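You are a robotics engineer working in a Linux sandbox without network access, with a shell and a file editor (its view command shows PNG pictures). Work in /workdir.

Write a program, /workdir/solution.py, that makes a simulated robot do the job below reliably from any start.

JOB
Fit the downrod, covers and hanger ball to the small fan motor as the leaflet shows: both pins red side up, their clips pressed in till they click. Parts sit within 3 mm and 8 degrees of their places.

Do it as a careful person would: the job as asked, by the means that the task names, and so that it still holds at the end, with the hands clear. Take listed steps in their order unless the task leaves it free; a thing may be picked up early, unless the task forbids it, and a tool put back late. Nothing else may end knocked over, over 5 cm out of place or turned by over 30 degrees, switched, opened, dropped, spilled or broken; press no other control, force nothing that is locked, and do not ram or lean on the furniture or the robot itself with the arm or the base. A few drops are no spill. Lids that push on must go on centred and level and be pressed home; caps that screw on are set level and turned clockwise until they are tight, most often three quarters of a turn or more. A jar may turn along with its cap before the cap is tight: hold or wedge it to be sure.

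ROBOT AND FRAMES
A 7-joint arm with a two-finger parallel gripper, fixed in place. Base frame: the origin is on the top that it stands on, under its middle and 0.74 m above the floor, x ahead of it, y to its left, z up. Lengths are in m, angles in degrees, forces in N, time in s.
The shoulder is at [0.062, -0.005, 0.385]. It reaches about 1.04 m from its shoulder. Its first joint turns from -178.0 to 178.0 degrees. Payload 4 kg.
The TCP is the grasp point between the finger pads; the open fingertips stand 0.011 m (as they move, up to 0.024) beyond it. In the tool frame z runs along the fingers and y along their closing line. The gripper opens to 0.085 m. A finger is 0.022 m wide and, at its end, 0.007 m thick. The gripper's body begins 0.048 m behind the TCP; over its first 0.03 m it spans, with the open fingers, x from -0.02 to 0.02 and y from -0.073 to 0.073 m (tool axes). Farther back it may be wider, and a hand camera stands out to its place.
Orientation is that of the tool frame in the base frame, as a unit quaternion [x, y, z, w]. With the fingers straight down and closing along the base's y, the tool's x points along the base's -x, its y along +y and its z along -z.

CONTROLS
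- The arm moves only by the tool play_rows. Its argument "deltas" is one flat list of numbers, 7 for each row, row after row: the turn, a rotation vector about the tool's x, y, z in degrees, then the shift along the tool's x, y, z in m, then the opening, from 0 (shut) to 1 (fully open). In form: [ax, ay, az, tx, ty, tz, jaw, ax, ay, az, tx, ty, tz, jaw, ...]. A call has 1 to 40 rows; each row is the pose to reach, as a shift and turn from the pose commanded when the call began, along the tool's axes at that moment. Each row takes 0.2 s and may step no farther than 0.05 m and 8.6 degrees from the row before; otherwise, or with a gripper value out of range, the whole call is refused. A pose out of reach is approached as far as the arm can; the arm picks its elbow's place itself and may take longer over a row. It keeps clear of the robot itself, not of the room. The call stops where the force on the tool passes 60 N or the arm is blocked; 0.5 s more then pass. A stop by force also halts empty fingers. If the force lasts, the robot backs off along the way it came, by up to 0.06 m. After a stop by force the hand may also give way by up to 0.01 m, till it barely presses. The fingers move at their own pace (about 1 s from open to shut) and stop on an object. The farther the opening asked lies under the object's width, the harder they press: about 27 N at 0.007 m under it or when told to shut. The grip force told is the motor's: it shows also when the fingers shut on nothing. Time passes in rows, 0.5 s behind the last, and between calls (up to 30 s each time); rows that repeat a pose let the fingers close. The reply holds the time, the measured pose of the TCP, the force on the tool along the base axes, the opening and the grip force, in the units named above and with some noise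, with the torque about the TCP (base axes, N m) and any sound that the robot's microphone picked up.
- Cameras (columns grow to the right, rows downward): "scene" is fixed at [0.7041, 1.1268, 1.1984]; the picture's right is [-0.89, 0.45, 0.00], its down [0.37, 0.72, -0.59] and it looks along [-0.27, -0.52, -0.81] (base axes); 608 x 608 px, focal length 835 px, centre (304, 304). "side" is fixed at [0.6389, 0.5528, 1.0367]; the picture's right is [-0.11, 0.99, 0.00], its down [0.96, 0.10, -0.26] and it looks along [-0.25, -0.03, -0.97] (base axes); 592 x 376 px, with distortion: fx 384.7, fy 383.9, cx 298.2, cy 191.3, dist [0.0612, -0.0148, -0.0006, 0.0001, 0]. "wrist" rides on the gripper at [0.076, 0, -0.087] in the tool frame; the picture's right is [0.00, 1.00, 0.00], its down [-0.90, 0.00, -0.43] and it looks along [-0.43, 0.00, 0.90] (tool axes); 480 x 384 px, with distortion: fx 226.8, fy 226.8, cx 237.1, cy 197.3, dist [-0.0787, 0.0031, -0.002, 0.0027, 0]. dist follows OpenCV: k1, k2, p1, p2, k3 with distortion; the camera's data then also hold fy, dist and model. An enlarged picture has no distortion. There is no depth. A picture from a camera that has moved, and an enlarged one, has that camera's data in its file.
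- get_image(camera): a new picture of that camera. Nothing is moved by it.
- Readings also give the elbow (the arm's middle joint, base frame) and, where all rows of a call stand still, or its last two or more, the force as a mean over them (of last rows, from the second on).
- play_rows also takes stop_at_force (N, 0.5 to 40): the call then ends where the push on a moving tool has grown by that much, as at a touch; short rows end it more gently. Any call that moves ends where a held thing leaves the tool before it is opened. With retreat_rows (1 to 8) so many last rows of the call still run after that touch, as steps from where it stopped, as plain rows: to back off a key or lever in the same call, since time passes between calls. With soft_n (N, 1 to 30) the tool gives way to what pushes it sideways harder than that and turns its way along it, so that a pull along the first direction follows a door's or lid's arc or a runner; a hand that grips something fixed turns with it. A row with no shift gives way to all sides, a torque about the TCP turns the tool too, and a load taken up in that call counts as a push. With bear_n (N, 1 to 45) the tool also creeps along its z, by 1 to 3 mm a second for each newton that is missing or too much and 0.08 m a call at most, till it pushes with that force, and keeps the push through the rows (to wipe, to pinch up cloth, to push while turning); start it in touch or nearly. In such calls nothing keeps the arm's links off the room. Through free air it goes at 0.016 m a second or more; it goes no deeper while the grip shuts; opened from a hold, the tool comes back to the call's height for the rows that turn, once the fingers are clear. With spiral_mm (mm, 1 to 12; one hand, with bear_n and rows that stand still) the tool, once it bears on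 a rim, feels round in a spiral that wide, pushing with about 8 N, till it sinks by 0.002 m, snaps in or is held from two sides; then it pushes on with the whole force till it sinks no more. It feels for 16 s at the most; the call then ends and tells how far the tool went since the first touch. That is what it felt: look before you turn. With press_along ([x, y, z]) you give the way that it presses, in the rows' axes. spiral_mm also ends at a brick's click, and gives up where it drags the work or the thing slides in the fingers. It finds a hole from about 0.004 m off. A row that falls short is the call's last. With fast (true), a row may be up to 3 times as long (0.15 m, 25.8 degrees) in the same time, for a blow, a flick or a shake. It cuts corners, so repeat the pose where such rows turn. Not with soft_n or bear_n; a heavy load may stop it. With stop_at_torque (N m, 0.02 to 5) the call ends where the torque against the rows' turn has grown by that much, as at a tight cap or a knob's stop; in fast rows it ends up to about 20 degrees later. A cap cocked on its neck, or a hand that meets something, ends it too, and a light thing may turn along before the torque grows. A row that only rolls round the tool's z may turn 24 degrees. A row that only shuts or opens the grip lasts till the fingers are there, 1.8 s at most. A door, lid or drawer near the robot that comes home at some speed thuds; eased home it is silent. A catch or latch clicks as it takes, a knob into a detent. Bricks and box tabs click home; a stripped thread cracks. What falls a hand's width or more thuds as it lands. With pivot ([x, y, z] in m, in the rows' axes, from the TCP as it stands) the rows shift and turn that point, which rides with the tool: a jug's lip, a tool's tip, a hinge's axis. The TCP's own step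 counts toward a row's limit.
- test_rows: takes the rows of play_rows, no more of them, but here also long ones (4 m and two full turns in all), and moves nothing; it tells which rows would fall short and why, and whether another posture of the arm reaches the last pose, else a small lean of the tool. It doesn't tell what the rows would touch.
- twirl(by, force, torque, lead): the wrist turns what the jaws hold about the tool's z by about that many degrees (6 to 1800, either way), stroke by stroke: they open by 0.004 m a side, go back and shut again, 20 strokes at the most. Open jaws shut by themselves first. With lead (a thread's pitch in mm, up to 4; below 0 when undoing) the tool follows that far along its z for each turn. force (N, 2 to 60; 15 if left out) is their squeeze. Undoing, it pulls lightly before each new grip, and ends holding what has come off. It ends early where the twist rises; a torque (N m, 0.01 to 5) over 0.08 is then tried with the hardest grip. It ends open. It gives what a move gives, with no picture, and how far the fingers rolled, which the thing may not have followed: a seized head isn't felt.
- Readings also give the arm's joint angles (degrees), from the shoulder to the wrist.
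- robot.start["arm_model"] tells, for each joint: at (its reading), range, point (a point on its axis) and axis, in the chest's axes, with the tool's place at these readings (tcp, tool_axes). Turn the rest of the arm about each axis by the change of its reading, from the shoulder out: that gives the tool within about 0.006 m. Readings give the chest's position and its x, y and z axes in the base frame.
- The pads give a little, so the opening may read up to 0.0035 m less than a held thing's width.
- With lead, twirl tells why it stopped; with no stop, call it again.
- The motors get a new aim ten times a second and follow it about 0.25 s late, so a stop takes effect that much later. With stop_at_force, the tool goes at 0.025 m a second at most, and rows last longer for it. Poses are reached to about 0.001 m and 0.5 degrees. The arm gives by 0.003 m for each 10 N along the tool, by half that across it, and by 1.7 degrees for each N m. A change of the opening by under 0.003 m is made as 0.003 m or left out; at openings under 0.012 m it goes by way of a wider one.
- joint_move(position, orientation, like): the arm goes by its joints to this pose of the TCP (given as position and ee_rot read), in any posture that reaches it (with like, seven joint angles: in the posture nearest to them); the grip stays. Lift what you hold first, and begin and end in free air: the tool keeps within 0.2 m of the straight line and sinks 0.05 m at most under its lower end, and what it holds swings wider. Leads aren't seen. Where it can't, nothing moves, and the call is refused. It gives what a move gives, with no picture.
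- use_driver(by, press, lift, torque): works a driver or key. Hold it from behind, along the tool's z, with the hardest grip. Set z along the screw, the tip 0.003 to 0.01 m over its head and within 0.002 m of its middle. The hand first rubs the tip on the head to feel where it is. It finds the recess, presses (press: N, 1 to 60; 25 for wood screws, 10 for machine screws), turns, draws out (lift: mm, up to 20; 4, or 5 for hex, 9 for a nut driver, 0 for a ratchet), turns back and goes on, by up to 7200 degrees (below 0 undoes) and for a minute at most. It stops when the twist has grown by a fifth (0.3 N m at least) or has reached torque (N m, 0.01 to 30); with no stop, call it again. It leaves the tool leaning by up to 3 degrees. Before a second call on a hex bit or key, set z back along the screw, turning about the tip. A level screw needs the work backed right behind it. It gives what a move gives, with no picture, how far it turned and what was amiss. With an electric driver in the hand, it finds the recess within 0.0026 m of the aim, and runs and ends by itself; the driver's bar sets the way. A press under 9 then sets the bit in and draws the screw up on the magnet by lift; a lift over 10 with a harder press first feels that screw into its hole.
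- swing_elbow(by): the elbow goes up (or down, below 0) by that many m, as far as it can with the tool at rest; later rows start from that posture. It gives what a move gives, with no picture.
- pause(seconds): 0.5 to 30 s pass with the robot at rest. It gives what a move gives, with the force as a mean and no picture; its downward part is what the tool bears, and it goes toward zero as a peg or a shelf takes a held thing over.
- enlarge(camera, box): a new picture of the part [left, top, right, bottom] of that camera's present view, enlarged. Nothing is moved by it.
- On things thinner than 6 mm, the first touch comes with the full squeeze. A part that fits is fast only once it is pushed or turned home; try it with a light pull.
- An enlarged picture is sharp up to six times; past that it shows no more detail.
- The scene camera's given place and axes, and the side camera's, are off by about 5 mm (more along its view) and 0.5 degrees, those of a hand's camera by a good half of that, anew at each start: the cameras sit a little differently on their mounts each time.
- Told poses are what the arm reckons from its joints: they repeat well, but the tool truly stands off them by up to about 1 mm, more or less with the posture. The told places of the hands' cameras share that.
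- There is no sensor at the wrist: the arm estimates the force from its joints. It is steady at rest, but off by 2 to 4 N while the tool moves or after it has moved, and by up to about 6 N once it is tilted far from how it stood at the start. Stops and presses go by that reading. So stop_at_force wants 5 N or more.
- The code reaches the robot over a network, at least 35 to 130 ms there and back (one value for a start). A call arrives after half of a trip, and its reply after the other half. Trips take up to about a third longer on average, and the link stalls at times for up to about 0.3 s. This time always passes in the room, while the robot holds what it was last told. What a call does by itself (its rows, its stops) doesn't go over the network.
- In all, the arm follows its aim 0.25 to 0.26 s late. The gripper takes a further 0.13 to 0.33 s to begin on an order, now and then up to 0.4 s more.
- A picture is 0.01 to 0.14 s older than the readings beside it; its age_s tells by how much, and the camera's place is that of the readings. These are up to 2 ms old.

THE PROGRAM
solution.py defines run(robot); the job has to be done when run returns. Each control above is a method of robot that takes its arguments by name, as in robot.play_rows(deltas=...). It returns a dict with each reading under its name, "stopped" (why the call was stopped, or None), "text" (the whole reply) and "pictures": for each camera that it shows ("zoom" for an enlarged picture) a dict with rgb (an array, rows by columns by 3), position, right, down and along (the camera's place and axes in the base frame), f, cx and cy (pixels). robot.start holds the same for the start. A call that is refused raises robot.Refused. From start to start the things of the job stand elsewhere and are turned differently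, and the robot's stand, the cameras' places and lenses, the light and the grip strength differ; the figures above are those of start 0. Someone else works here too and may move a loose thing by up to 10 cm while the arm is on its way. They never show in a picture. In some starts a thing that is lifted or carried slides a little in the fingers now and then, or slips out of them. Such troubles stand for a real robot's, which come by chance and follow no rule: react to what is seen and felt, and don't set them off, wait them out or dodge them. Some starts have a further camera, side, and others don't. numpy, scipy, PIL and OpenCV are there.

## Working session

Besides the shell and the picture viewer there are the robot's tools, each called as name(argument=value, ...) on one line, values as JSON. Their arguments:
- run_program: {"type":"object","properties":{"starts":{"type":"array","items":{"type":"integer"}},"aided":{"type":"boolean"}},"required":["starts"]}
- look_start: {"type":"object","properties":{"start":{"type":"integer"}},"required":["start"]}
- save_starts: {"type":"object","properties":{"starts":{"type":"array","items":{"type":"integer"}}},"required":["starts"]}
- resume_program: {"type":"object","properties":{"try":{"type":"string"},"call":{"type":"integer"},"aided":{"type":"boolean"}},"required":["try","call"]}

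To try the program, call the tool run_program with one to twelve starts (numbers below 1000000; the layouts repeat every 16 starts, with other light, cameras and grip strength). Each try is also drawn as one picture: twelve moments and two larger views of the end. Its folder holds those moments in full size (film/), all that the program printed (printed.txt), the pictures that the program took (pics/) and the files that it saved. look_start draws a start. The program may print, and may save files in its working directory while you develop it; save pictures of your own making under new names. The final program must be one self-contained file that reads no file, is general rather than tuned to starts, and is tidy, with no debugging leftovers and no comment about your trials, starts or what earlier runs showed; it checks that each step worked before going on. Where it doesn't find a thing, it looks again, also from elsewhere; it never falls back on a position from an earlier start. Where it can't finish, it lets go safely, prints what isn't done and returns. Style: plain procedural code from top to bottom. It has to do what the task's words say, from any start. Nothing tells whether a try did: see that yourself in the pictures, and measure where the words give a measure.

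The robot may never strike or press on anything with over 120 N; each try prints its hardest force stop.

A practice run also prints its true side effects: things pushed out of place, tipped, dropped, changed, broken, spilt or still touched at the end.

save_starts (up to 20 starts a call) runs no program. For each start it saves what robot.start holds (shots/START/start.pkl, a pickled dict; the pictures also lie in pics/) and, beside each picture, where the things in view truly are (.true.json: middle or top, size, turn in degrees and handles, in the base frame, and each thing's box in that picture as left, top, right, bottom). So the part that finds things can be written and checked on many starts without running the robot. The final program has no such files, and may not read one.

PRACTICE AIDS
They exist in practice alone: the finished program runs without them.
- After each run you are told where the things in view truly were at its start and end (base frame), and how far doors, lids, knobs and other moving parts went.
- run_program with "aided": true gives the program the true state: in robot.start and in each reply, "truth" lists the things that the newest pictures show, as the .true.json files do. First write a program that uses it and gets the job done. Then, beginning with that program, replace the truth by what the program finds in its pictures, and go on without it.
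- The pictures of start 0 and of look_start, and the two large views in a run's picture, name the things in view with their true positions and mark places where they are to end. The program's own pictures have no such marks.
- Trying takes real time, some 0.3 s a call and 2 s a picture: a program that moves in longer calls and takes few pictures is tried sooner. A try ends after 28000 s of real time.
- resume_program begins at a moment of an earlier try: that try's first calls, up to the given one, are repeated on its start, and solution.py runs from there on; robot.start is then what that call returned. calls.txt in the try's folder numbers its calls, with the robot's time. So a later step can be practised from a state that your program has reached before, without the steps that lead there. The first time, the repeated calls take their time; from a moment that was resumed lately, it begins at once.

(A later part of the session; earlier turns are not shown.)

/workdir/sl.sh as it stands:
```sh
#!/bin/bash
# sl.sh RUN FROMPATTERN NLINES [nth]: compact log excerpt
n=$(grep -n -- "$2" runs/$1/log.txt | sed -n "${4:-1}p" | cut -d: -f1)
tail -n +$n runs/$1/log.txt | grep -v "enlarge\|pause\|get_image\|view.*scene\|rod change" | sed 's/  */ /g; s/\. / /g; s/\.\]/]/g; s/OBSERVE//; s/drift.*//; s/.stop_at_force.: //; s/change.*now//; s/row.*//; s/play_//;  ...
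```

```bash
cd /workdir && for r in 212 215 222 226; do python3 -m t.tr3 030_start$r "press_from_above lower" 1 26 | cut -c1-200 | sed -n '6,26p' | grep -v "^>> [ri]"; echo; done; cat src/b_shapes2.py | sed -n 1,50p
```

```text
  mv [-28.1, 13.9, 174.3] [2.3, -3.8, 164.3] F [-1.3, 0.6, 1.0] w 0.0 
     v118 pin [0.7, 0.7, 107.0] t5 y0 | clip [-19.8, 5.7, 118.0] t9 y3
  mv [-27.3, 14.8, 162.8] [1.7, -3.8, 164.3] F [-0.7, 1.4, 0.2] w 0.0 
>> press_down lower clip 7
  mv [-27.4, 15.7, 161.7] [1.7, -3.8, 164.3] F [-0.3, 1.1, -0.2] w 0.0 
  mv [-27.6, 15.4, 160.5] [1.7, -3.8, 164.3] F [-0.1, 1.4, 0.4] w 0.0 
  mv [-27.2, 15.1, 159.8] [1.8, -3.9, 164.3] F [0.3, 2.8, 2.9] w 0.0 
  mv [-26.5, 15.1, 159.5] [1.8, -4.0, 164.2] F [0.1, 3.0, 4.1] w 0.0 
  mv [-26.7, 15.0, 159.3] [1.9, -4.1, 164.3] F [0.3, 3.8, 5.9] w 0.0 
  mv [-26.9, 14.8, 159.2] [1.8, -4.1, 164.3] F [0.1, 4.2, 7.8] w 0.0 
  mv [-26.9, 15.1, 159.1] [1.8, -4.2, 164.2] F [0.1, 4.1, 8.8] w 0.0 
  mv [-26.7, 14.6, 159.0] [1.9, -4.3, 164.2] F [0.1, 4.5, 10.5] w 0.0 
  mv [-27.7, 14.3, 156.5] [1.8, -4.3, 164.2] F [0.6, 2.8, 8.0] w 0.0 snap
  mv [-27.7, 17.4, 168.5] [1.7, -4.1, 164.2] F [-1.8, 0.8, -2.3] w 0.0 
  mv [-46.4, 32.7, 199.9] [1.7, -4.1, 164.2] F [-1.3, 1.7, -1.4] w 0.0 
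  mv [-46.2, 32.9, 310.2] [1.8, -4.3, 164.2] F [-0.4, 1.5, -2.2] w 0.0 
  mv [-60.7, -1.3, 191.1] [-178.9, 24.9, -179.8] F [-0.8, -0.5, 0.0] w 0.0 
     v120 pin [0.7, 0.7, 107.0] t0 y0 | clip [-19.8, 4.2, 117.0] t0 y1
     v122 pin [0.7, 0.7, 107.0] t0 y0 | clip [-19.8, 4.2, 117.0] t0 y1
        est lower clip [-20.4 -0.7 96.8] [-0.9 0.5 -0.2] misfit [0.1 0.1 1.5]

  mv [-28.8, 10.3, 176.5] [0.8, -3.9, 168.7] F [-0.5, 1.0, 1.7] w 0.0 
     v130 pin [0.0, 0.0, 107.0] t1 y0 | clip [-21.0, 4.0, 118.0] t5 y2
  mv [-28.8, 9.9, 165.2] [1.3, -4.0, 168.7] F [-0.2, 0.9, 2.1] w 0.0 
>> press_down lower clip 7
  mv [-28.3, 11.4, 163.9] [1.3, -4.0, 168.7] F [-0.3, 0.4, 1.3] w 0.0 
  mv [-29.2, 10.6, 163.0] [1.3, -4.0, 168.7] F [-0.0, 0.6, 1.6] w 0.0 
  mv [-29.2, 10.4, 161.8] [1.3, -4.0, 168.7] F [-0.2, 0.2, 1.4] w 0.0 
  mv [-28.9, 10.4, 160.8] [1.3, -4.0, 168.7] F [-0.4, 0.6, 1.9] w 0.0 
  mv [-28.5, 10.6, 160.5] [1.3, -4.1, 168.7] F [-0.4, 0.9, 3.5] w 0.0 
  mv [-28.5, 10.1, 160.3] [1.3, -4.1, 168.7] F [-0.3, 1.6, 5.2] w 0.0 
  mv [-28.6, 10.2, 160.0] [1.3, -4.2, 168.7] F [0.1, 1.7, 6.8] w 0.0 
  mv [-28.3, 9.8, 159.1] [1.3, -4.2, 168.7] F [-0.7, 1.9, 7.9] w 0.0 snap
  mv [-27.8, 11.7, 171.2] [1.3, -4.0, 168.7] F [-0.5, 1.1, -0.8] w 0.0 
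  mv [-45.5, 26.8, 204.2] [1.3, -4.0, 168.7] F [0.7, -0.8, -0.8] w 0.0 
  mv [-45.5, 26.8, 310.5] [1.4, -4.3, 168.6] F [-0.2, -0.2, 0.1] w 0.0 
  mv [-60.4, -0.7, 191.4] [-179.7, 25.0, -180.0] F [-0.1, 0.9, 2.3] w 0.0 
     v132 pin [0.0, 0.0, 107.0] t2 y0 | clip [-20.0, 3.0, 117.0] t2 y2
     v134 pin [0.0, 0.0, 107.0] t2 y0 | clip [-20.0, 3.0, 117.0] t2 y2
        est lower clip [-20.9 -0.9 96.8] [ 2.7 0.5 -1.8] misfit [0.1 0.2 3.1]
>> pick ball

  mv [-28.1, 9.7, 176.8] [2.3, -3.9, 168.4] F [-0.3, 0.7, 0.5] w 0.0 
     v144 pin [0.0, 0.0, 107.0] t1 y0 | clip [-21.0, 4.0, 118.0] t5 y1
  mv [-28.3, 10.1, 165.8] [2.3, -3.9, 168.3] F [-1.0, 0.1, -0.4] w 0.0 
>> press_down lower clip 7
  mv [-28.8, 10.6, 164.3] [2.3, -3.9, 168.3] F [-1.3, 0.9, 0.0] w 0.0 
  mv [-28.9, 10.5, 163.2] [2.3, -3.9, 168.4] F [-1.3, 0.8, -0.8] w 0.0 
  mv [-28.9, 10.6, 161.5] [2.3, -3.9, 168.4] F [-1.3, 0.7, -0.3] w 0.0 
  mv [-28.7, 10.6, 161.2] [2.3, -4.0, 168.3] F [-0.9, 1.2, 1.2] w 0.0 
  mv [-29.2, 10.0, 161.1] [2.2, -4.1, 168.3] F [-0.6, 1.3, 2.0] w 0.0 
  mv [-28.1, 9.8, 160.5] [2.3, -4.1, 168.2] F [-0.2, 2.1, 5.5] w 0.0 
  mv [-28.0, 10.0, 160.3] [2.4, -4.4, 168.2] F [-0.2, 2.3, 7.5] w 0.0 
  mv [-29.5, 10.0, 159.6] [2.4, -4.4, 168.2] F [-0.2, 2.7, 8.6] w 0.0 snap
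  mv [-29.5, 12.5, 171.4] [2.4, -4.5, 168.0] F [0.1, 0.5, 0.2] w 0.0 
  mv [-45.3, 29.7, 204.0] [2.4, -4.5, 168.0] F [-2.1, 0.9, 0.4] w 0.0 
  mv [-45.8, 30.1, 310.5] [2.4, -4.5, 168.1] F [-0.4, 1.3, -0.3] w 0.0 
  mv [-61.2, -1.8, 191.2] [-178.4, 25.0, 180.0] F [-0.3, 1.5, 1.4] w 0.0 
     v146 pin [0.0, 0.0, 107.0] t0 y0 | clip [-20.0, 3.0, 117.0] t0 y1
     v148 pin [0.0, 0.0, 107.0] t0 y0 | clip [-20.0, 3.0, 117.0] t0 y1
        est lower clip [-20.9 -0.5 96.8] [-0.5 0.7 -0.9] misfit [-0. 0.1 1.6]
>> pick ball

  mv [-30.1, 13.5, 175.0] [-178.3, 3.8, -166.2] F [1.8, -0.5, 0.2] w 0.0 
     v131 pin [0.0, 0.0, 107.0] t3 y0 | clip [-20.0, 4.0, 118.0] t8 y2
  mv [-29.8, 13.0, 164.3] [-178.3, 3.8, -166.2] F [0.7, 1.1, 0.3] w 0.0 
>> press_down lower clip 7
  mv [-29.3, 12.9, 163.3] [-178.3, 3.8, -166.2] F [0.2, -0.3, -0.6] w 0.0 
  mv [-29.6, 12.9, 162.1] [-178.3, 3.8, -166.2] F [0.2, 0.3, -0.3] w 0.0 
  mv [-28.7, 12.2, 161.1] [-178.3, 3.8, -166.2] F [0.2, 0.8, 0.0] w 0.0 
  mv [-30.3, 12.4, 160.5] [-178.3, 3.8, -166.2] F [1.5, -0.5, -0.1] w 0.0 
  mv [-29.6, 11.8, 160.5] [-178.3, 3.8, -166.2] F [0.5, -0.5, 1.3] w 0.0 
  mv [-28.8, 12.5, 160.0] [-178.3, 3.8, -166.2] F [-0.4, -0.4, 2.9] w 0.0 
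  mv [-30.0, 12.2, 159.3] [-178.6, 3.9, -166.4] F [0.6, 1.8, 5.3] w 0.0 snap
  mv [-29.8, 15.7, 171.0] [-178.6, 3.9, -166.4] F [-1.1, 0.5, 0.1] w 0.0 
  mv [-34.8, 32.7, 206.5] [-178.6, 3.9, -166.4] F [1.8, -0.6, 1.0] w 0.0 
  mv [-34.7, 32.6, 279.6] [-178.6, 3.9, -166.4] F [0.3, 0.2, -0.7] w 0.0 
  mv [-61.3, -1.2, 191.2] [-179.3, 25.1, -179.7] F [0.9, 0.4, -0.1] w 0.0 
     v133 pin [0.0, 0.0, 107.0] t4 y0 | clip [-20.0, 4.0, 117.0] t4 y2
     v135 pin [0.0, 0.0, 107.0] t4 y0 | clip [-20.0, 4.0, 117.0] t4 y2
        est lower clip [-20.5 -0.8 96.8] [ 1.5 0.6 -4.1] misfit [-0. 0.6 4.3]
>> pick lower pin

def motor_shape():
    return turned_shape(
        [(0, 9), (90, 9), (105, 30), (105, 52), (98, 66), (80, 76), (50, 81), (28, 82), (28, 84), (16, 84),
         (16, 123), (13.7, 123), (11.2, 120), (11.2, 91), (0, 91)], rims=(8, 10, 11, 12), flanks=(9,), pitch=1.2,
        marks=[both_sides(rectangle(16.5, 26.5, -1.5, 1.5, 84.2, 0.5)), cross_hole(16, 3.35, LOWER_HOLE)])


def board_shape():
    lines = np.vstack([rectangle(-360, 360, -190, 130, z, 7) for z in (0, BOARD_TOP)])
    return block_shape([(-360, 360, -190, 130, -20, BOARD_TOP)], lines, pitch=50)


def holders_shape():
    """The rod's holder, the ball's peg, the clips' blocks and the two pin rests, in the kit frame."""
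    x, y = ROD_HOLDER
    blocks = [(x - a, x + a, y - b, y + b, BOARD_TOP, 33) for a, b in ((19, 7), (17, 12), (12, 17), (7, 19))]
    blocks += [(x - 12, x + 12, y - 12, y + 12, BOARD_TOP, 24) for x, y in CLIP_BLOCKS]
    blocks.append((267, 283, 47, 63, BOARD_TOP, 30))
    for y in (-42, -124):
        blocks += [(159, 171, y - 9, y + 9, BOARD_TOP, 25), (191, 199, y - 4, y + 4, BOARD_TOP, 17)]
    return block_shape(blocks, pitch=20)


def rod_shape():
    line = [stroke([(10.75, y, 24), (10.75, y, 128)], 2.5) for y in (-0.8, 0.8)]
    return turned_shape([(8.4, 0), (10.65, 0), (10.65, ROD_LENGTH - 0.4), (10.4, ROD_LENGTH), (8.4, ROD_LENGTH)],
                        rims=(1, 3, 4), flanks=(1,),
                        marks=[both_sides(np.vstack(line)), cross_hole(10.65, 3.35, 16), cross_hole(10.65, 3.35, 136)])


def cover_shape():
    return turned_shape([(41, 0), (43.2, 0), (41.2, 8), (40.2, 18), (39.2, 35), (37.2, 52), (32.7, 62), (18, 62), (18, 79.5),
                         (13.55, 88), (11.6, 88), (11.6, 62), (14, 58), (30, 58), (35, 35)],
                        rims=(1, 6, 9, 10), flanks=(1, 2, 3, 4, 5, 7, 8))


def ring_shape():
    return turned_shape([(20.5, 0), (29, 0), (29, 10), (20.5, 10), (18.7, 8), (18.7, 2)],
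                        rims=(0, 1, 2, 3, 4, 5), flanks=(1,), pitch=1.0)


def canopy_shape():
    return turned_shape([(19, 0), (27.05, 0), (27.05, 13), (39.5, 20), (51, 30), (56.4, 41), (60.15, 52), (58.7, 52), (53, 41),
                         (47, 31.5), (37, 22.5), (26, 15), (24, 3), (19, 2)], rims=(1, 6, 13), flanks=(1, 2, 3, 4, 5))


def ball_shape():
    return turned_shape([(11.2, 0), (16.7, 0), (21, 8), (23.1, 18.8), (16, 18.8), (16, 50.2), (15, 51.2), (6.9, 51.2),
                         (6.9, 48), (11.2, 48)], rims=(3, 6, 7), flanks=(1, 2, 4), pitch=1.2,
                        marks=[both_sides(rectangle(8.1, 14.3, -1.6, 1.6, 51.4, 0.5)), cross_hole(16, 3.3, BALL_HOLE)])
```

```bash
cd /workdir; cat t/press3.py | head -40; for r in 175 191 199; do echo == $r; grep -n ">> press\|>> right\|>> square\|snap\|TROUBLE\|DONE" runs/030_start$r/log.txt | cut -c1-170; done
```

```text
# every press (in the pads or with fingertips), with what came before and after
import re,sys,pickle,numpy as np
def parse(l):
    v=re.findall(r'\[([^\]]*)\]',l); return [np.array(x.split(),float) for x in v[:3]]
for run in sys.argv[1:]:
    L=open(f'runs/{run}/log.txt').read().split('\n'); print(run)
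    for i,l in enumerate(L):
        if l.startswith('TRUE') and 'clip' in l or l.startswith('TROUBLE') and 'clear way' not in l or re.match(r'>> (square_up|right_pin|press_from|click_home)',l) or (l.startswith('DONE') and 'clip' in l): print('   ',l[:110])
        m=re.match(r'>> press_down (\w+) clip ([-\d.]+) ([-\d.]+)',l)
        if not m: continue
        j=i
        while ' play_' not in L[j]: j-=1
        p0,_,F0=parse(L[j]); out=[]; snap=False; e=[0,0]; w=re.search(r' w ([\d.]+)',L[j])[1]
        k=i+1
        while ' play_' in L[k]:
            p,e,F=parse(L[k]); d=F-F0
            if np.linalg.norm(d)>1.5 or 'snap' in L[k]: out.append('%.1f:%.0f/%.0f/%.0f'%((p0[2]-p[2]),d[0],d[1],d[2])+('*' if 'snap' in L[k] else ''))
            if 'snap' in L[k]: snap=True; break
            k+=1
        print('      ',m[1][0],'len %.1f'%float(m[2]),'w',w,'lean %2.0f'%abs(e[1]),'OK ' if snap else 'NO ',' '.join(out[:12]))
== 175
183:DONE rod [-0.1  0.6  0.1] [ 0.2 -0.2 90.9] [0.2 0.1 0.1]
423:DONE lower pin [0.9 0.1 1.2] [ 17.   -0.3 106.9] [0.7 0.5 0.2]
536:>> press_down lower clip 9.229245392186016
626:>> square_up lower clip
699:>> press_from_above lower clip
720:>> press_down lower clip 7
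731: #365 play_  t 544.0 [-28.8  12.1 157.8] [  2.3  -4.5 165.3] F [-1.   2.9 13.8] w 0.0  {'heard': 'snap'} 
758:DONE lower clip [0.  0.3 5.2] [-21.   -0.2  96.8] [ 5.5  0.8 -1.2]
858:DONE cover [0.2 0.9 0.7] [ 0.5 -0.3 82.2] [ 0.4 -0.   0.1]
960:DONE ring [0.1 0.3 0.6] [  1.1  -1.2 144.1] [0.2 0.3 0.3]
1060:DONE canopy [0.7 0.6 0.6] [  2.7  -2.  155. ] [ 0.7 -0.2  0.7]
1162:DONE ball [0.3 1.3 0.4] [  1.5   0.2 195.1] [1.  0.1 0.2]
1577:TROUBLE the upper pin does not slide home
1936:TROUBLE the upper pin does not slide home
2275:TROUBLE the upper pin does not slide home
2510:TROUBLE the upper pin does not slide home
2843:TROUBLE the upper pin does not slide home
3196:TROUBLE the upper pin does not slide home
3204:TROUBLE the upper pin slipped out of the fingers
3235:TROUBLE the upper pin is not seen where it was
3853:DONE upper pin [0.3 0.2 2.5] [-27.7  -2.  225.5] [ 1.7  0.1 -2.4]
3963:>> press_down upper clip 9.814371936606534
3973: #1850 play_  t 2654.1 [-63.6   1.2 270.9] [ -88.1   -1.5 -179.8] F [ 0.2  1.1 14.4] w 1.2  {'heard': 'snap'} 
4013:DONE upper clip [0.5 0.7 0.9] [-63.3  -2.1 215.7] [ 2.1  0.3 -0.3]
== 191
183:DONE rod [-0.3  0.3  0.3] [ 0.6 -0.1 90.7] [ 0.6 -0.   0. ]
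429:DONE lower pin [-0.3  0.8  2.1] [ 15.7  -0.4 106.2] [-0.7 -0.5  2. ]
539:>> press_down lower clip 9.561220880889422
551: #268 play_  t 415.5 [-20.5  25.7 141.6] [  90.8   31.2 -180. ] F [ 0.9  5.4 12.1] w 1.4  {'heard': 'snap'} 
600:DONE lower clip [-0.2  0.2  5. ] [-21.   -0.6  96.9] [-4.4  0.6 -1.2]
694:DONE cover [0.7 1.2 0.1] [ 0.  -0.7 82.4] [1.6 0.  0.1]
736:TROUBLE the ring slipped out of the fingers
848:DONE ring [-0.   0.4  0.4] [  0.8  -2.4 143.9] [1.7 0.1 0.1]
948:DONE canopy [0.7 0.8 1.1] [  2.3  -1.1 154.4] [ 1.5 -0.9  0.8]
1067:DONE ball [-0.   1.9  0.6] [  0.4  -0.7 194.5] [0.6 0.4 0.4]
1409:DONE upper pin [-0.1  1.2  1.5] [ 12.3   1.1 225. ] [-0.4 -0.1 -0.4]
1519:>> press_down upper clip 9.783919979789715
1531: #727 play_  t 1160.7 [-23.6   4.3 269.6] [ -89.9   -0.5 -179.8] F [0.2 2.  9.4] w 1.4  {'heard': 'snap'} 
1582:DONE upper clip [0.4 2.  0.5] [-22.2  -0.4 215.8] [ 0.6  0.2 -0.3]
== 199
183:DONE rod [-0.4  0.7  0.1] [-0.1  0.2 90.6] [0.4 0.  0. ]
427:DONE lower pin [-0.4  0.9  1.6] [ 16.3   0.1 106.1] [-0.3 -0.6  1.3]
537:>> press_down lower clip 10.239417050821658
549: #267 play_  t 372.6 [-21.   25.7 141.2] [ 90.5  31.9 179.5] F [ 1.4  5.1 11. ] w 1.2  {'heard': 'snap'} 
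598:>> right_pin lower clip
692:DONE lower clip [-0.1  0.5  7.8] [-21.6  -1.1  96.6] [-6.9  1.3 -1.5]
787:DONE cover [0.3 0.7 0.8] [-0.3  0.1 81.9] [0.9 0.1 0.3]
886:DONE ring [-0.   0.5  0.3] [  0.4  -1.1 143.8] [0.9 0.2 0.3]
992:DONE canopy [0.3 0.6 0.9] [  2.   -1.8 154.4] [ 0.9 -0.8  0.9]
1094:DONE ball [0.1 1.4 0.3] [ -0.1  -0.6 194.6] [1.  0.1 0.1]
1378:DONE upper pin [0.5 0.2 2.4] [ 14.1  -1.  226.2] [ 0.9 -2.2 -0.9]
1488:>> press_down upper clip 9.650141003062288
1495: #701 play_  t 1047.8 [-22.7   4.8 274.5] [ -88.2   -0.8 -179.6] F [-0.9  1.3  4.9] w 1.2  {'heard': 'snap'} 
1535:>> right_pin upper clip
1627:DONE upper clip [0.5 0.7 1.1] [-22.4  -1.3 216.2] [ 1.8  1.  -0.1]
```

```bash
cd /workdir && python3 -m t.press3 026_start191 026_start199 030_start191 030_start199 019_start175 030_start175 | grep -v "TROUBLE the upper pin\|TRUE" | cut -c1-220; python3 -m t.tr3 030_start175 "click_home lower" 1 44 | cut -c1-200
```

```text
026_start191
    >> click_home lower clip
       l len 9.4 w 1.4 lean 32 OK  1.8:2/-1/-1 3.2:1/-2/-1 4.2:1/-1/2 4.7:1/-2/5 4.9:0/1/5 5.1:0/1/7 6.3:-0/3/9 7.1:1/4/10 7.3:1/4/10 7.8:1/4/11 8.2:2/4/12 9.2:2/3/11*
    DONE lower clip [0.2 1.2 3.8] [-20.5  -0.7  96.5] [-2.2 -0.3 -2.5]
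    >> click_home upper clip
       u len 10.4 w 1.4 lean  1 NO  1.3:-2/2/1 2.4:-2/2/0 3.5:-1/1/-1 4.4:-1/1/-1 4.9:-1/1/1 4.9:-2/1/3 4.9:-3/1/5 5.0:-3/1/7 5.3:-3/2/8 6.1:-2/4/11 7.3:-2/3/11 8.2:-1/6/12
    TROUBLE there is no way to take the upper clip
026_start199
    >> click_home lower clip
       l len 9.9 w 1.2 lean 32 NO  4.8:0/0/2 5.3:0/1/4 5.9:0/2/6 6.7:0/3/6 7.9:-0/2/6 8.7:0/3/7 9.5:-0/5/10 9.6:0/6/11 9.9:-0/6/12
    TROUBLE there is no way to take the lower clip
030_start191
    >> click_home lower clip
    DONE lower clip [-0.2  0.2  5. ] [-21.   -0.6  96.9] [-4.4  0.6 -1.2]
    TROUBLE the ring slipped out of the fingers
    >> click_home upper clip
    DONE upper clip [0.4 2.  0.5] [-22.2  -0.4 215.8] [ 0.6  0.2 -0.3]
030_start199
    >> click_home lower clip
    >> right_pin lower clip
    DONE lower clip [-0.1  0.5  7.8] [-21.6  -1.1  96.6] [-6.9  1.3 -1.5]
    >> click_home upper clip
    >> right_pin upper clip
    DONE upper clip [0.5 0.7 1.1] [-22.4  -1.3 216.2] [ 1.8  1.  -0.1]
019_start175
    >> click_home lower clip
    TROUBLE the lower clip did not click
    TROUBLE the fingers did not close on the lower clip
    TROUBLE the fingers did not close on the lower clip
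    TROUBLE the fingers did not close on the lower clip
    >> click_home lower clip
    TROUBLE the lower clip did not click
    TROUBLE the lower clip is not seen where it was
    TROUBLE the lower clip is not seen where it was
    >> click_home lower clip
    TROUBLE the lower clip did not click
    TROUBLE the lower clip is not seen where it was
    TROUBLE the lower clip is not seen where it was
    TROUBLE the lower clip could not be fitted
030_start175
    >> click_home lower clip
    >> square_up lower clip
    >> press_from_above lower clip
    DONE lower clip [0.  0.3 5.2] [-21.   -0.2  96.8] [ 5.5  0.8 -1.2]
    >> click_home upper clip
    DONE upper clip [0.5 0.7 0.9] [-63.3  -2.1 215.7] [ 2.1  0.3 -0.3]
>> click_home lower clip
>> find_hole lower clip
  mv [-20.0, 28.8, 145.5] [90.1, 40.0, 179.8] F [-0.3, 1.7, 1.1] w 1.2 
     v114 pin [0.0, 0.0, 107.0] t0 y0 | clip [-20.0, 4.0, 122.0] t1 y0
        est lower clip [-19.8 0.8 101. ] [ 0.5 -0.3 -0.1] misfit [4.7 0.2 0.4]
>> press_down lower clip 9.229245392186016
  mv [-19.8, 28.9, 144.4] [90.1, 40.0, 179.8] F [-0.3, 2.0, 1.0] w 1.2 
  mv [-20.8, 28.1, 143.5] [90.1, 40.0, 179.8] F [-0.0, 2.0, 0.7] w 1.2 
  mv [-20.8, 29.1, 142.6] [90.1, 40.1, 179.8] F [-0.0, 1.5, 1.0] w 1.2 
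  mv [-19.8, 29.8, 141.9] [89.9, 40.2, 179.7] F [-0.2, 1.8, 3.2] w 1.2 
  mv [-19.8, 29.9, 141.5] [90.0, 40.2, 179.6] F [-0.2, 2.6, 5.4] w 1.2 
  mv [-19.8, 30.0, 141.1] [89.9, 40.2, 179.6] F [-0.2, 3.1, 6.8] w 1.2 
  mv [-20.0, 29.5, 140.7] [90.1, 40.2, 179.5] F [-0.1, 4.8, 7.6] w 1.2 
  mv [-20.5, 29.3, 139.8] [90.1, 40.2, 179.5] F [-0.0, 5.4, 8.4] w 1.2 
  mv [-19.8, 29.4, 139.7] [90.1, 40.2, 179.5] F [-0.4, 5.5, 9.1] w 1.2 
  mv [-19.9, 29.5, 138.6] [89.9, 40.4, 179.4] F [-0.2, 6.1, 10.4] w 1.2 
  mv [-20.3, 29.9, 138.0] [89.9, 40.4, 179.4] F [-0.2, 7.4, 11.5] w 1.2 
  mv [-21.2, 28.5, 135.7] [90.0, 40.4, 179.5] F [-0.4, 6.2, 9.2] w 1.2 
  mv [-21.4, 28.8, 135.9] [90.1, 40.1, 179.8] F [-0.1, 2.2, 1.9] w 1.2 
  mv [-20.2, 29.1, 135.8] [89.9, 40.1, 179.7] F [-1.4, 2.5, 1.7] w 1.2 
     v116 pin [0.0, 0.0, 107.0] t3 y0 | clip [-20.0, 4.0, 118.0] t6 y4
  mv [-19.4, 27.7, 138.1] [90.0, 36.4, -180.0] F [-2.2, 4.2, 1.7] w 1.2 
     v118 pin [1.0, 0.0, 107.0] t3 y0 | clip [-20.0, 4.0, 119.0] t2 y4
  mv [-20.4, 25.4, 139.1] [90.0, 33.0, -179.9] F [-3.2, 2.5, 1.6] w 1.2 
     v120 pin [1.0, 0.0, 107.0] t0 y0 | clip [-20.0, 3.0, 119.0] t2 y3
>> let_go lower clip
  mv [-20.2, 25.2, 138.6] [90.2, 32.9, -179.8] F [-3.0, 2.5, 0.7] w 4.4 
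  mv [-19.2, 29.4, 156.5] [90.2, 32.9, -180.0] F [-0.2, 1.7, 0.7] w 5.2 
  mv [-38.3, 60.4, 190.6] [90.2, 32.9, -180.0] F [-0.0, 1.1, 0.3] w 5.2 
>> inspect_clip lower clip
  mv [-38.3, 61.0, 310.3] [90.1, 32.8, 179.9] F [0.8, 1.5, -0.3] w 5.2 
  mv [-60.9, 1.1, 190.5] [-179.8, 25.0, -180.0] F [-0.5, 0.4, 0.3] w 5.2 
     v122 pin [1.0, 0.0, 107.0] t0 y0 | clip [-20.0, 3.0, 118.0] t5 y5
     v124 pin [1.0, 0.0, 107.0] t0 y0 | clip [-20.0, 3.0, 118.0] t5 y5
        est lower clip [-20.8 -1.3 97.9] [ 5.9 2.6 -4.8] misfit [1.2 1.2 8. ]
  mv [-61.0, 1.2, 310.6] [-179.8, 25.0, -180.0] F [0.1, 0.1, 0.2] w 5.2 
  mv [-40.2, -42.2, 220.0] [-114.7, 15.0, 179.8] F [-0.5, -0.9, -0.1] w 5.2 
     v126 pin [1.0, 0.0, 107.0] t0 y0 | clip [-20.0, 3.0, 118.0] t5 y5
     v128 pin [1.0, 0.0, 107.0] t0 y0 | clip [-20.0, 3.0, 118.0] t5 y5
        est lower clip [-20.9 -1.6 97.8] [ 5.2 2.8 -5. ] misfit [1.2 1.3 7.7]
>> square_up lower clip
  mv [-40.4, -42.2, 220.3] [-114.7, 14.9, 179.9] F [-0.5, -1.0, -0.1] w 15.2 
  mv [-40.4, -42.2, 220.3] [-114.7, 14.9, 179.9] F [-0.6, -1.0, -0.2] w 8.0 
  mv [-40.4, -42.4, 340.0] [-114.7, 14.9, 179.9] F [-0.6, -0.5, -0.2] w 8.0 
```

```bash
cd /workdir && cat src/c_vision.py | sed -n 1,283p
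```

```text
# ---------------------------------------------------------------- fitting outlines to pictures

def doubt(body, spread, axes=np.eye(4)):
    """Takes the body's pose as known but for this spread along and about the axes, which are given in its own frame."""
    R, p = axes[:3, :3], axes[:3, 3]
    motions = np.block([[R, np.radians(np.cross(p, R.T)).T], [np.zeros((3, 3)), R]]) * spread
    body.update(prior=body["T"].copy(), trust=inverse(motions @ motions.T))
    if body["shape"] and body["shape"].get("plain"):
        body["trust"][5, 5] += 100   # nothing shows how it is turned about its axis
    return body


def estimate(T, spread, shape=None, held=False):
    """A pose that fitting may improve. That of a held thing is given in the tool frame."""
    return doubt(dict(T=T.copy(), shape=shape, held=held), spread)


def rely_on(body, slack):
    """Takes the last fit as what is known of the pose from now on, with some slack."""
    body.update(prior=body["T"].copy(), trust=inverse(body["scatter"] + np.diag(np.square(slack))))


def camera_pose(picture):
    T = shift(1000 * np.asarray(picture["position"]))
    axes = np.column_stack([picture["right"], picture["down"], picture["along"]])
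    T[:3, :3] = Rotation.from_matrix(axes).as_matrix()
    return T


def make_view(picture, camera):
    """An undistorted picture with all that is needed to project into it."""
    f, cx, cy = picture["f"], picture["cx"] - 0.5, picture["cy"] - 0.5
    rgb = np.ascontiguousarray(picture["rgb"], np.uint8)
    if picture.get("dist") is not None:
        lens = np.array([[f, 0, cx], [0, picture.get("fy", f), cy], [0, 0, 1]])
        rgb = cv2.undistort(rgb, lens, np.asarray(picture["dist"], float), None,
                            np.array([[f, 0, cx], [0, f, cy], [0, 0, 1]]))
    soft = cv2.GaussianBlur(np.sqrt(rgb.astype(np.float32) + 8), (0, 0), 0.8)
    gx, gy = (cv2.Scharr(soft, -1, i, 1 - i) / 32 for i in (1, 0))
    told, drift = camera_pose(picture), rig["drift"].copy()
    drift[:3, 3] *= 1.5 / max(np.linalg.norm(drift[:3, 3]), 1.5)   # the arm's reckoning is never farther off
    return dict(camera=camera, rgb=rgb, gx=gx, gy=gy, f=f, centre=np.array([cx, cy]), told=told,
                grain=max(0.03, 2.5 * float(np.percentile(np.linalg.norm(gx, axis=2), 40))),
                lens=rig["lens"][camera], drift=estimate(drift, [0.7] * 3 + [0.1] * 3), links=links(rig["joints"], 14),
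                tool=told @ inverse(rig["mount"]) if camera == "wrist" else rig["tool"].copy(), width=rig["width"])


def true_tool(view):
    """Where the tool stood; the drift is what the arm's own reckoning is off by."""
    return view["tool"] @ view["drift"]["T"]


def eye_pose(view):
    return (true_tool(view) @ rig["mount"] if view["camera"] == "wrist" else view["told"]) @ view["lens"]["T"]


def project(view, points):
    local = carry(inverse(eye_pose(view)), points)
    return view["f"] * local[..., :2] / np.maximum(local[..., 2:], 1.0) + view["centre"]


def on_plane(view, pixels, height):
    """Where the rays through these pixels meet a level plane."""
    eye = eye_pose(view)
    flat = (np.asarray(pixels, float) - view["centre"]) / view["f"]
    rays = flat @ eye[:3, :2].T + eye[:3, 2]
    return eye[:3, 3] + rays * (height - eye[2, 3]) / np.minimum(rays[..., 2:], -1e-3)


def in_picture(view, pixels, border=2):
    rows, columns = view["rgb"].shape[:2]
    return np.all((pixels >= border) & (pixels <= np.array([columns, rows]) - 1 - border), axis=-1)


def sample(image, pixels):
    """Bilinear samples at a two-dimensional array of pixels."""
    return cv2.remap(image, pixels.astype(np.float32), None, cv2.INTER_LINEAR)


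def placed(body, view):
    return true_tool(view) @ body["T"] if body["held"] else body["T"]


def hidden(points, eye, shape, T):
    """Which points a shape standing at T hides from the eye."""
    back = inverse(T)
    points = carry(back, points)
    sight = carry(back, eye) - points
    rays = unit(sight)
    middle, radius = shape["bound"]
    nearest = np.sum((middle - points) * rays, axis=1)
    half = np.sqrt(np.maximum(radius ** 2 + nearest ** 2 - np.sum((middle - points) ** 2, axis=1), 0))
    first, last = np.maximum(nearest - half, 0.5), np.minimum(nearest + half, np.linalg.norm(sight, axis=1) - 25)
    meets = np.flatnonzero((half > 0) & (last > first))
    steps = first[meets, None] + (last - first)[meets, None] * np.linspace(0, 1, 70) ** 1.3
    covered = np.zeros(len(points), bool)
    covered[meets] = shape["solid"](points[meets, None] + steps[..., None] * rays[meets, None]).any(axis=1)
    return covered


def in_sight(view, points, bodies):
    """The indices of the points that lie in the picture and that neither the robot nor these bodies hide."""
    eye = eye_pose(view)[:3, 3]
    seen = np.flatnonzero(in_picture(view, project(view, points)))
    if view["camera"] == "scene":
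        off_ray = np.cross(unit(points[seen] - eye)[:, None], view["links"] - eye)
        nearer = np.linalg.norm(view["links"] - eye, axis=1) < np.linalg.norm(points[seen] - eye, axis=1)[:, None]
        seen = seen[~np.any(nearer & (np.linalg.norm(off_ray, axis=2) < 50), axis=1)]
        seen = seen[~hidden(points[seen], eye, STAND, np.eye(4))]
    hand = hand_shape(view["width"] if view["width"] > 3 else -2)   # nothing is made out through a mere slit
    for shape, pose in [(b["shape"], placed(b, view)) for b in bodies] + [(hand, true_tool(view))]:
        seen = seen[~hidden(points[seen], eye, shape, pose)]
    return seen


def outline(view, body, others=()):
    """Points and tangents, in the body's frame, of the edges that the view should show."""
    T = placed(body, view)
    points, tangents = edges_from(body["shape"], carry(inverse(T), eye_pose(view)[:3, 3]))
    seen = in_sight(view, carry(T, points), [body] + [other for other in others if other is not body])
    return points[seen], tangents[seen]


def pixels_and_normals(view, body, points, tangents):
    T = placed(body, view)
    pixels = project(view, carry(T, points))
    along = unit(project(view, carry(T, points + 0.1 * tangents)) - pixels)
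    return pixels, along[:, ::-1] * [1, -1]


def pixels_per_mm(view, body):
    return view["f"] / np.linalg.norm(carry(placed(body, view), body["shape"]["bound"][0]) - eye_pose(view)[:3, 3])


def sides(view, body):
    """How many pixels beside the outline its edges lie: a wire has two."""
    half = WIRE / 2 * pixels_per_mm(view, body)
    return (-half, half) if "wire" in body["shape"] else (0.0,)


def edge_strength(view, pixels, normals, offsets):
    """Contrast across the outline, at these offsets along each normal, in units of the picture's grain."""
    total = 0
    for aside in (-1.2, 0, 1.2):
        spots = (pixels + aside * normals[:, ::-1] * [-1, 1])[:, None] + offsets[:, None] * normals[:, None]
        total = total + sample(view["gx"], spots) * normals[:, :1, None] + sample(view["gy"], spots) * normals[:, 1:, None]
    return np.linalg.norm(total, axis=2) / (3 * view["grain"])


def nearest_edges(view, body, pixels, normals, reach):
    """For each outline point the offset of the likeliest edge within reach, and how clear it is (0 to 1)."""
    offsets, halves = np.arange(-np.ceil(reach) - 1, np.ceil(reach) + 2), sides(view, body)
    strength = np.prod([edge_strength(view, pixels, normals, offsets + h) for h in halves], axis=0) ** (1 / len(halves))
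    before, here, after = strength[:, :-2], strength[:, 1:-1], strength[:, 2:]
    clear = np.where((here >= before) & (here > after), here ** 2 / (here ** 2 + 2.5), 0)
    best = np.argmax(clear * here ** 0.3 * np.exp(-(offsets[1:-1] / reach) ** 2), axis=1)
    a, b, c, clear = (v[np.arange(len(best)), best] for v in (before, here, after, clear))
    return offsets[1:-1][best] + np.clip((c - a) / np.maximum(4 * b - 2 * a - 2 * c, 1e-6), -0.5, 0.5), clear


def support(view, body, others=(), reach=1.6):
    """The share of the body's outline in sight that lies on edges of the picture, and the share that is in sight."""
    points, tangents = outline(view, body, others)
    if len(points) < 12:
        return 0.0, 0.0
    offsets, clear = nearest_edges(view, body, *pixels_and_normals(view, body, points, tangents), reach)
    return float(np.mean(clear * (np.abs(offsets) <= reach))), min(1.0, len(points) / len(body["shape"]["lines"]))


def edge_maps(view):
    """For twelve directions, how clearly an edge crosses each near every pixel."""
    if "maps" not in view:
        xx, xy, yy = (np.sum(view[a] * view[b], axis=2) for a, b in (("gx", "gx"), ("gx", "gy"), ("gy", "gy")))
        energy = xx + yy
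        sharp = energy / (energy + 0.6 * cv2.dilate(energy, np.ones((3, 3))) + 5 * view["grain"] ** 2) / (energy + 1e-9)
        view["maps"] = []
        for a in np.arange(12) * np.pi / 12:
            c, s = float(np.cos(a)), float(np.sin(a))
            along = c * c * xx + 2 * c * s * xy + s * s * yy
            response = 1.6 * sharp * along * (along / (energy + 1e-9)) ** 4
            view["maps"].append(cv2.GaussianBlur(cv2.dilate(response, np.ones((2, 2))), (0, 0), 1.0))
    return view["maps"]


def colour_maps(view):
    """How well every pixel matches each of the parts' colours."""
    if "colours" not in view:
        r, g, b = np.moveaxis(cv2.GaussianBlur(view["rgb"].astype(np.float32) + 4, (0, 0), 0.8), -1, 0)

        def between(value, none, full):
            return np.clip((value - none) / (full - none), 0, 1)

        grey = between(g / b, 1.48, 1.34) * between(r / g, 0.8, 0.9) * between(r / g, 1.25, 1.15)
        black = between(g, 150, 105) * between(g - r, 12, 6) * between(r - b, 40, 25)
        view["colours"] = dict(grey=grey, other=1 - grey, white=grey * between(g, 60, 110), black=black,
                               red=between(r / g, 1.25, 1.7) * between((g - b) / np.maximum(r - b, 1), 0.46, 0.34),
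                               brass=between(g / b, 1.6, 2.1) * between(r / g, 0.95, 1.05))
    return view["colours"]


def patches(part, T, eye):
    """The colours and points by which a part standing at T is known from the eye."""
    sight = unit(carry(inverse(T), eye))
    return [(colour, carry(T, points)) for colour, points, facing in PAINT[part] if facing is None or sight @ facing > 0.3]


def slide(maps, pixels, reach):
    """The mean of each map at its pixel, for every shift of the pixels by up to reach."""
    side = 2 * reach + 1
    total = np.zeros((side, side), np.float32)
    for image, (u, v) in zip(maps, (np.floor(pixels + 1).astype(int) - reach).tolist()):
        window = image[max(v, 0):max(v + side, 0), max(u, 0):max(u + side, 0)]
        if window.size:
            total[max(-v, 0):max(-v, 0) + window.shape[0], max(-u, 0):max(-u, 0) + window.shape[1]] += window
    return total / max(len(pixels), 1)


def shift_scores(view, body, pixels, normals, reach):
    """How well an outline lies on the edges when shifted by each step up to reach pixels."""
    maps = [edge_maps(view)[k] for k in np.round(np.arctan2(normals[:, 1], normals[:, 0]) / np.pi * 12).astype(int) % 12]
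    return np.mean([slide(maps, pixels + half * normals, reach) for half in sides(view, body)], axis=0)


def best_shift(view, body, pixels, normals, reach):
    reach = int(np.ceil(reach))
    score = shift_scores(view, body, pixels, normals, reach)
    steps = np.arange(-reach, reach + 1) / reach
    row, column = np.unravel_index(np.argmax(score * (1 - 0.1 * (steps ** 2 + steps[:, None] ** 2))), score.shape)
    return np.array([column - reach, row - reach], float)


def solve(matches, unknowns, tolerance):
    """Moves the unknown poses so that the matched outline points fall on their edges."""
    where = {id(u): slice(6 * i, 6 * i + 6) for i, u in enumerate(unknowns)}
    for _ in range(3):
        errors = [inverse(u["prior"]) @ u["T"] for u in unknowns]
        H = block_diag(*[u["trust"] for u in unknowns])
        g = H @ np.concatenate([np.r_[E[:3, 3], turn_vector(E)] for E in errors])
        for view, body, points, normals, targets, clear in matches:
            T = inverse(eye_pose(view)) @ placed(body, view)
            local = carry(T, points)
            flat = local[:, :2] / local[:, 2:]
            miss = np.sum((view["f"] * flat + view["centre"] - targets) * normals, axis=1)
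            pull = view["f"] / local[:, 2:] * np.c_[normals, -np.sum(flat * normals, axis=1)]
            J = np.zeros((len(points), len(g)))
            to_tool = inverse(true_tool(view)) @ eye_pose(view)
            drifts = int(body["held"]) - int(view["camera"] == "wrist")
            for u, way, at in ((body, pull @ T[:3, :3], points), (view["lens"], -pull, local),
                               (view["drift"], drifts * pull @ to_tool[:3, :3].T, carry(to_tool, local))):
                if id(u) in where:
                    J[:, where[id(u)]] = np.c_[way, np.radians(np.cross(at, way))]
            noise = 0.3 ** 2 + (0.1 * pixels_per_mm(view, body)) ** 2
            weight = clear / (1 + (miss / tolerance) ** 2) ** 2 * 16 / (len(points) + 40) / noise
            H += J.T @ (J * weight[:, None])
            g += J.T @ (miss * weight)
        scatter = inverse(H)
        step = -scatter @ g
        for u in unknowns:
            part = where[id(u)]
            u.update(T=u["T"] @ shift(step[part][:3]) @ turn(step[part][3:]), scatter=scatter[part, part])


def fit(pairs, unknowns, search=0.0, others=(), reaches=(9, 6, 4, 2.5, 2)):
    """Fits the unknowns to pairs of a view and a body, after a coarse search over so many mm.

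    Returns each pair's support and share in sight."""
    for step, reach in enumerate(([None] if search else []) + list(reaches)):
        if step % 2 == 0 or search and step == 1:
            outlines = [(view, body, *outline(view, body, others)) for view, body in pairs]
        matches = []
        for view, body, points, tangents in outlines:
            if len(points) >= 12:
                pixels, normals = pixels_and_normals(view, body, points, tangents)
                if reach is None:
                    jump, clear = best_shift(view, body, pixels, normals, search * pixels_per_mm(view, body)), 0.5
                else:
                    offsets, clear = nearest_edges(view, body, pixels, normals, reach)
                    jump = offsets[:, None] * normals
                matches.append((view, body, points, normals, pixels + jump, clear))
        solve(matches, unknowns, 0.7 * (reach or 1e3))
    return np.array([support(view, body, others) for view, body in pairs])
```

```bash
cd /workdir && ls runs/030_start224 | grep -v "^view\|^state"; ls runs/030_start224/film | head -3; ls runs/030_start224/pics | tail -3; ./sl.sh 030_start218 ">> pick upper clip" 60 | cut -c1-220
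```

```text
calls.txt
film
film.png
log.txt
pics
printed.txt
solution.py
00_0s.png
01_43s.png
02_100s.png
976_zoom.png
977_zoom.json
977_zoom.png
>> pick upper clip
 #450  t 642.9 [30.8 1.7 340.9] [1.5 9.5 -179.5] F [-0 0.3 -0.8] w 23.9 
 #451 joint t 649.9 [-246 -110.8 340.2] [179.9 25.3 179.9] F [0.9 -0.5 0.9] w 23.9 [-47 10 -27 116 -25 47 -98]
 #452  t 652.5 [-245.7 -110.5 109.3] [179.9 25.2 179.8] F [1.1 -1.2 1.8] w 23.9 
 v200 ok ['upper clip'] [] 0.79 [[0.45, 0.79], [0.98, 0.79]]  upper clip  [-205.9 -114.9 13.6] [-0.1 2.3 -0.2] 
 #456  t 655.2 [-245.6 -110.4 109.8] [179.9 25.3 179.9] F [1.1 -1.4 1.8] w 12.7 
 #457  t 656.8 [-246.6 -110.8 160.8] [179.9 25.3 179.9] F [1 0.3 -1.1] w 12.7 
 #458 joint t 659.8 [-201.4 -109.8 159.5] [-90.1 -0.3 177.9] F [-0.2 -0.2 -0.3] w 12.7 [0 36 -1 109 3 37 -49]
 #459  t 661.0 [-202.9 -109.2 114.6] [-90.1 -0.2 177.8] F [-1.5 -1.6 1.3] w 12.7 
 v202 ok ['upper clip'] [] 0.80 [[0.58, 0.79], [0.95, 0.79]]  upper clip  [-206.3 -114.7 13.6] [-3.3 3.1 -0.5] 
 #463  {8} t 665.3 [-205 -108.7 84.6] [-89.7 -0.3 179.4] F [0.3 -0.7 1.7] w 12.7 
 v204 ok ['upper clip'] [] 0.80 [[0.57, 0.79], [0.95, 0.62]]  upper clip  [-206.4 -114.6 13.5] [-4.5 3.5 -0.4] 
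 #467  {8} t 669.4 [-204.8 -109.2 70] [-90.2 -0.5 180] F [-1.2 -0.1 0.2] w 12.7 
 #468  t 670.8 [-204.5 -109.2 69.8] [-90.2 -0.5 180] F [-0.4 -0.3 0.3] w 1.2 
>> lift upper clip
 #469  {9} t 672.6 [-204.9 -109 83.9] [-90.2 -0.5 180] F [-0.6 0.1 -0.1] w 1.2 
 #470  t 674.7 [-204.7 -109 115.6] [-90.2 -0.5 180] F [1.4 -1 0.1] w 1.2 
 v206 ok ['upper clip'] [] 0.94 [[0.94, 0.49], [0.94, 0.62]]  upper clip  [-205.9 -114.8 59.6] [-0.9 -0.4 -0.3] 
>> bring_in upper clip
shows [-30 0 44] True
STATIONS upper clip [[-30.0, 0.0, 44.0], [0.0, 0.0, 24.0]]
 #474  t 680.0 [-205 -108.8 339.9] [-90.1 -0.6 -179.7] F [0.8 -0.2 1] w 1.2 
 #475 joint t 682.0 [-51.6 3.7 340] [-88.4 -0.3 179.6] F [-1.1 -1.1 -0.2] w 1.2 [22 27 0 84 1 70 -67]
 #476  t 683.0 [-52 3.7 317.2] [-88.4 -0.3 179.6] F [-0.4 -0.5 0.9] w 1.2 
 v209 ok ['ball'] [] 0.92 [[0.89, 1.0], [0.94, 1.0]]  ball  [-1.2 0 194.5] [1.2 0.1 0.5] misfit [-0.2 0.6 0.5]
 v211 ok ['upper clip', 'upper pin', 'ball'] [] 0.79 [[0.96, 0.56], [0.53, 0.67]]  upper clip  [-52.7 -3 261.3] [1.9 0.5 0.7] misfit [44.5 31.4 1.1]
 upper pin  [15.2 -0.3 226.8] [1.2 -0.2 -0.6] misfit [0 0.5 0.6]
 ball  [-0.9 -0.2 194.4] [1.2 -0 0.3] misfit [-0.3 0.4 0.3]
 v213LIKELIEST upper clip of 36 q 0.94 colour 1.00 [0.1 -0.3 -1.8] [-0.9 -0.3 -0.9] cpu 2
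SLID? upper clip False
 #484  {8} t 690.7 [-20.8 5.9 296.1] [-88.9 -0.5 180] F [-0.4 -0.2 0.8] w 1.2 
 v215 ok ['upper clip', 'upper pin', 'ball'] [] 0.92 [[0.94, 0.62], [0.9, 0.69]]  upper clip  [-21.6 -3.2 240.5] [0.5 -0.1 -2.1] misfit [23.7 2.3 2.3]
 upper pin  [15.3 -0.2 226.6] [1.1 -0.1 -0.3] misfit [0.2 0.2 0.3]
 ball  [-0.9 -0.3 194.7] [1.2 -0 0.1] misfit [-0 0.4 0.1]
PLAN upper clip cpu 0 None
PLAN upper clip cpu 1 ('[0 6.5 55.3] [-89.3 1.7 179.9]', 'w 1 cost 0', 'place [-145 -109.6 13.7] [-180 0 0]')
>> lay_down upper clip
 #488  t 696.7 [-21.3 6.2 370.3] [-88.9 -0.5 180] F [0.3 -1.3 -0.5] w 1.2 
 #489 joint t 707.9 [-144.9 -115.6 370] [90.8 1.7 179.7] F [0.6 -0.2 -0.7] w 1.2 [2 22 -4 86 3 71 129]
 #490  t 710.7 [-145.5 -116 113.6] [90.7 1.7 179.9] F [0.2 -1.4 0.9] w 1.2 
 v217 ok ['upper clip'] [] 0.98 [[0.96, 0.61], [0.99, 0.57]]  upper clip  [-145.3 -110.8 59.4] [179.8 0.1 1.4] 
 #494  {6} t 713.8 [-144.1 -115.7 95.8] [90.7 0.3 179.9] F [-0.1 -0.9 2.3] w 1.2 
 v219
```

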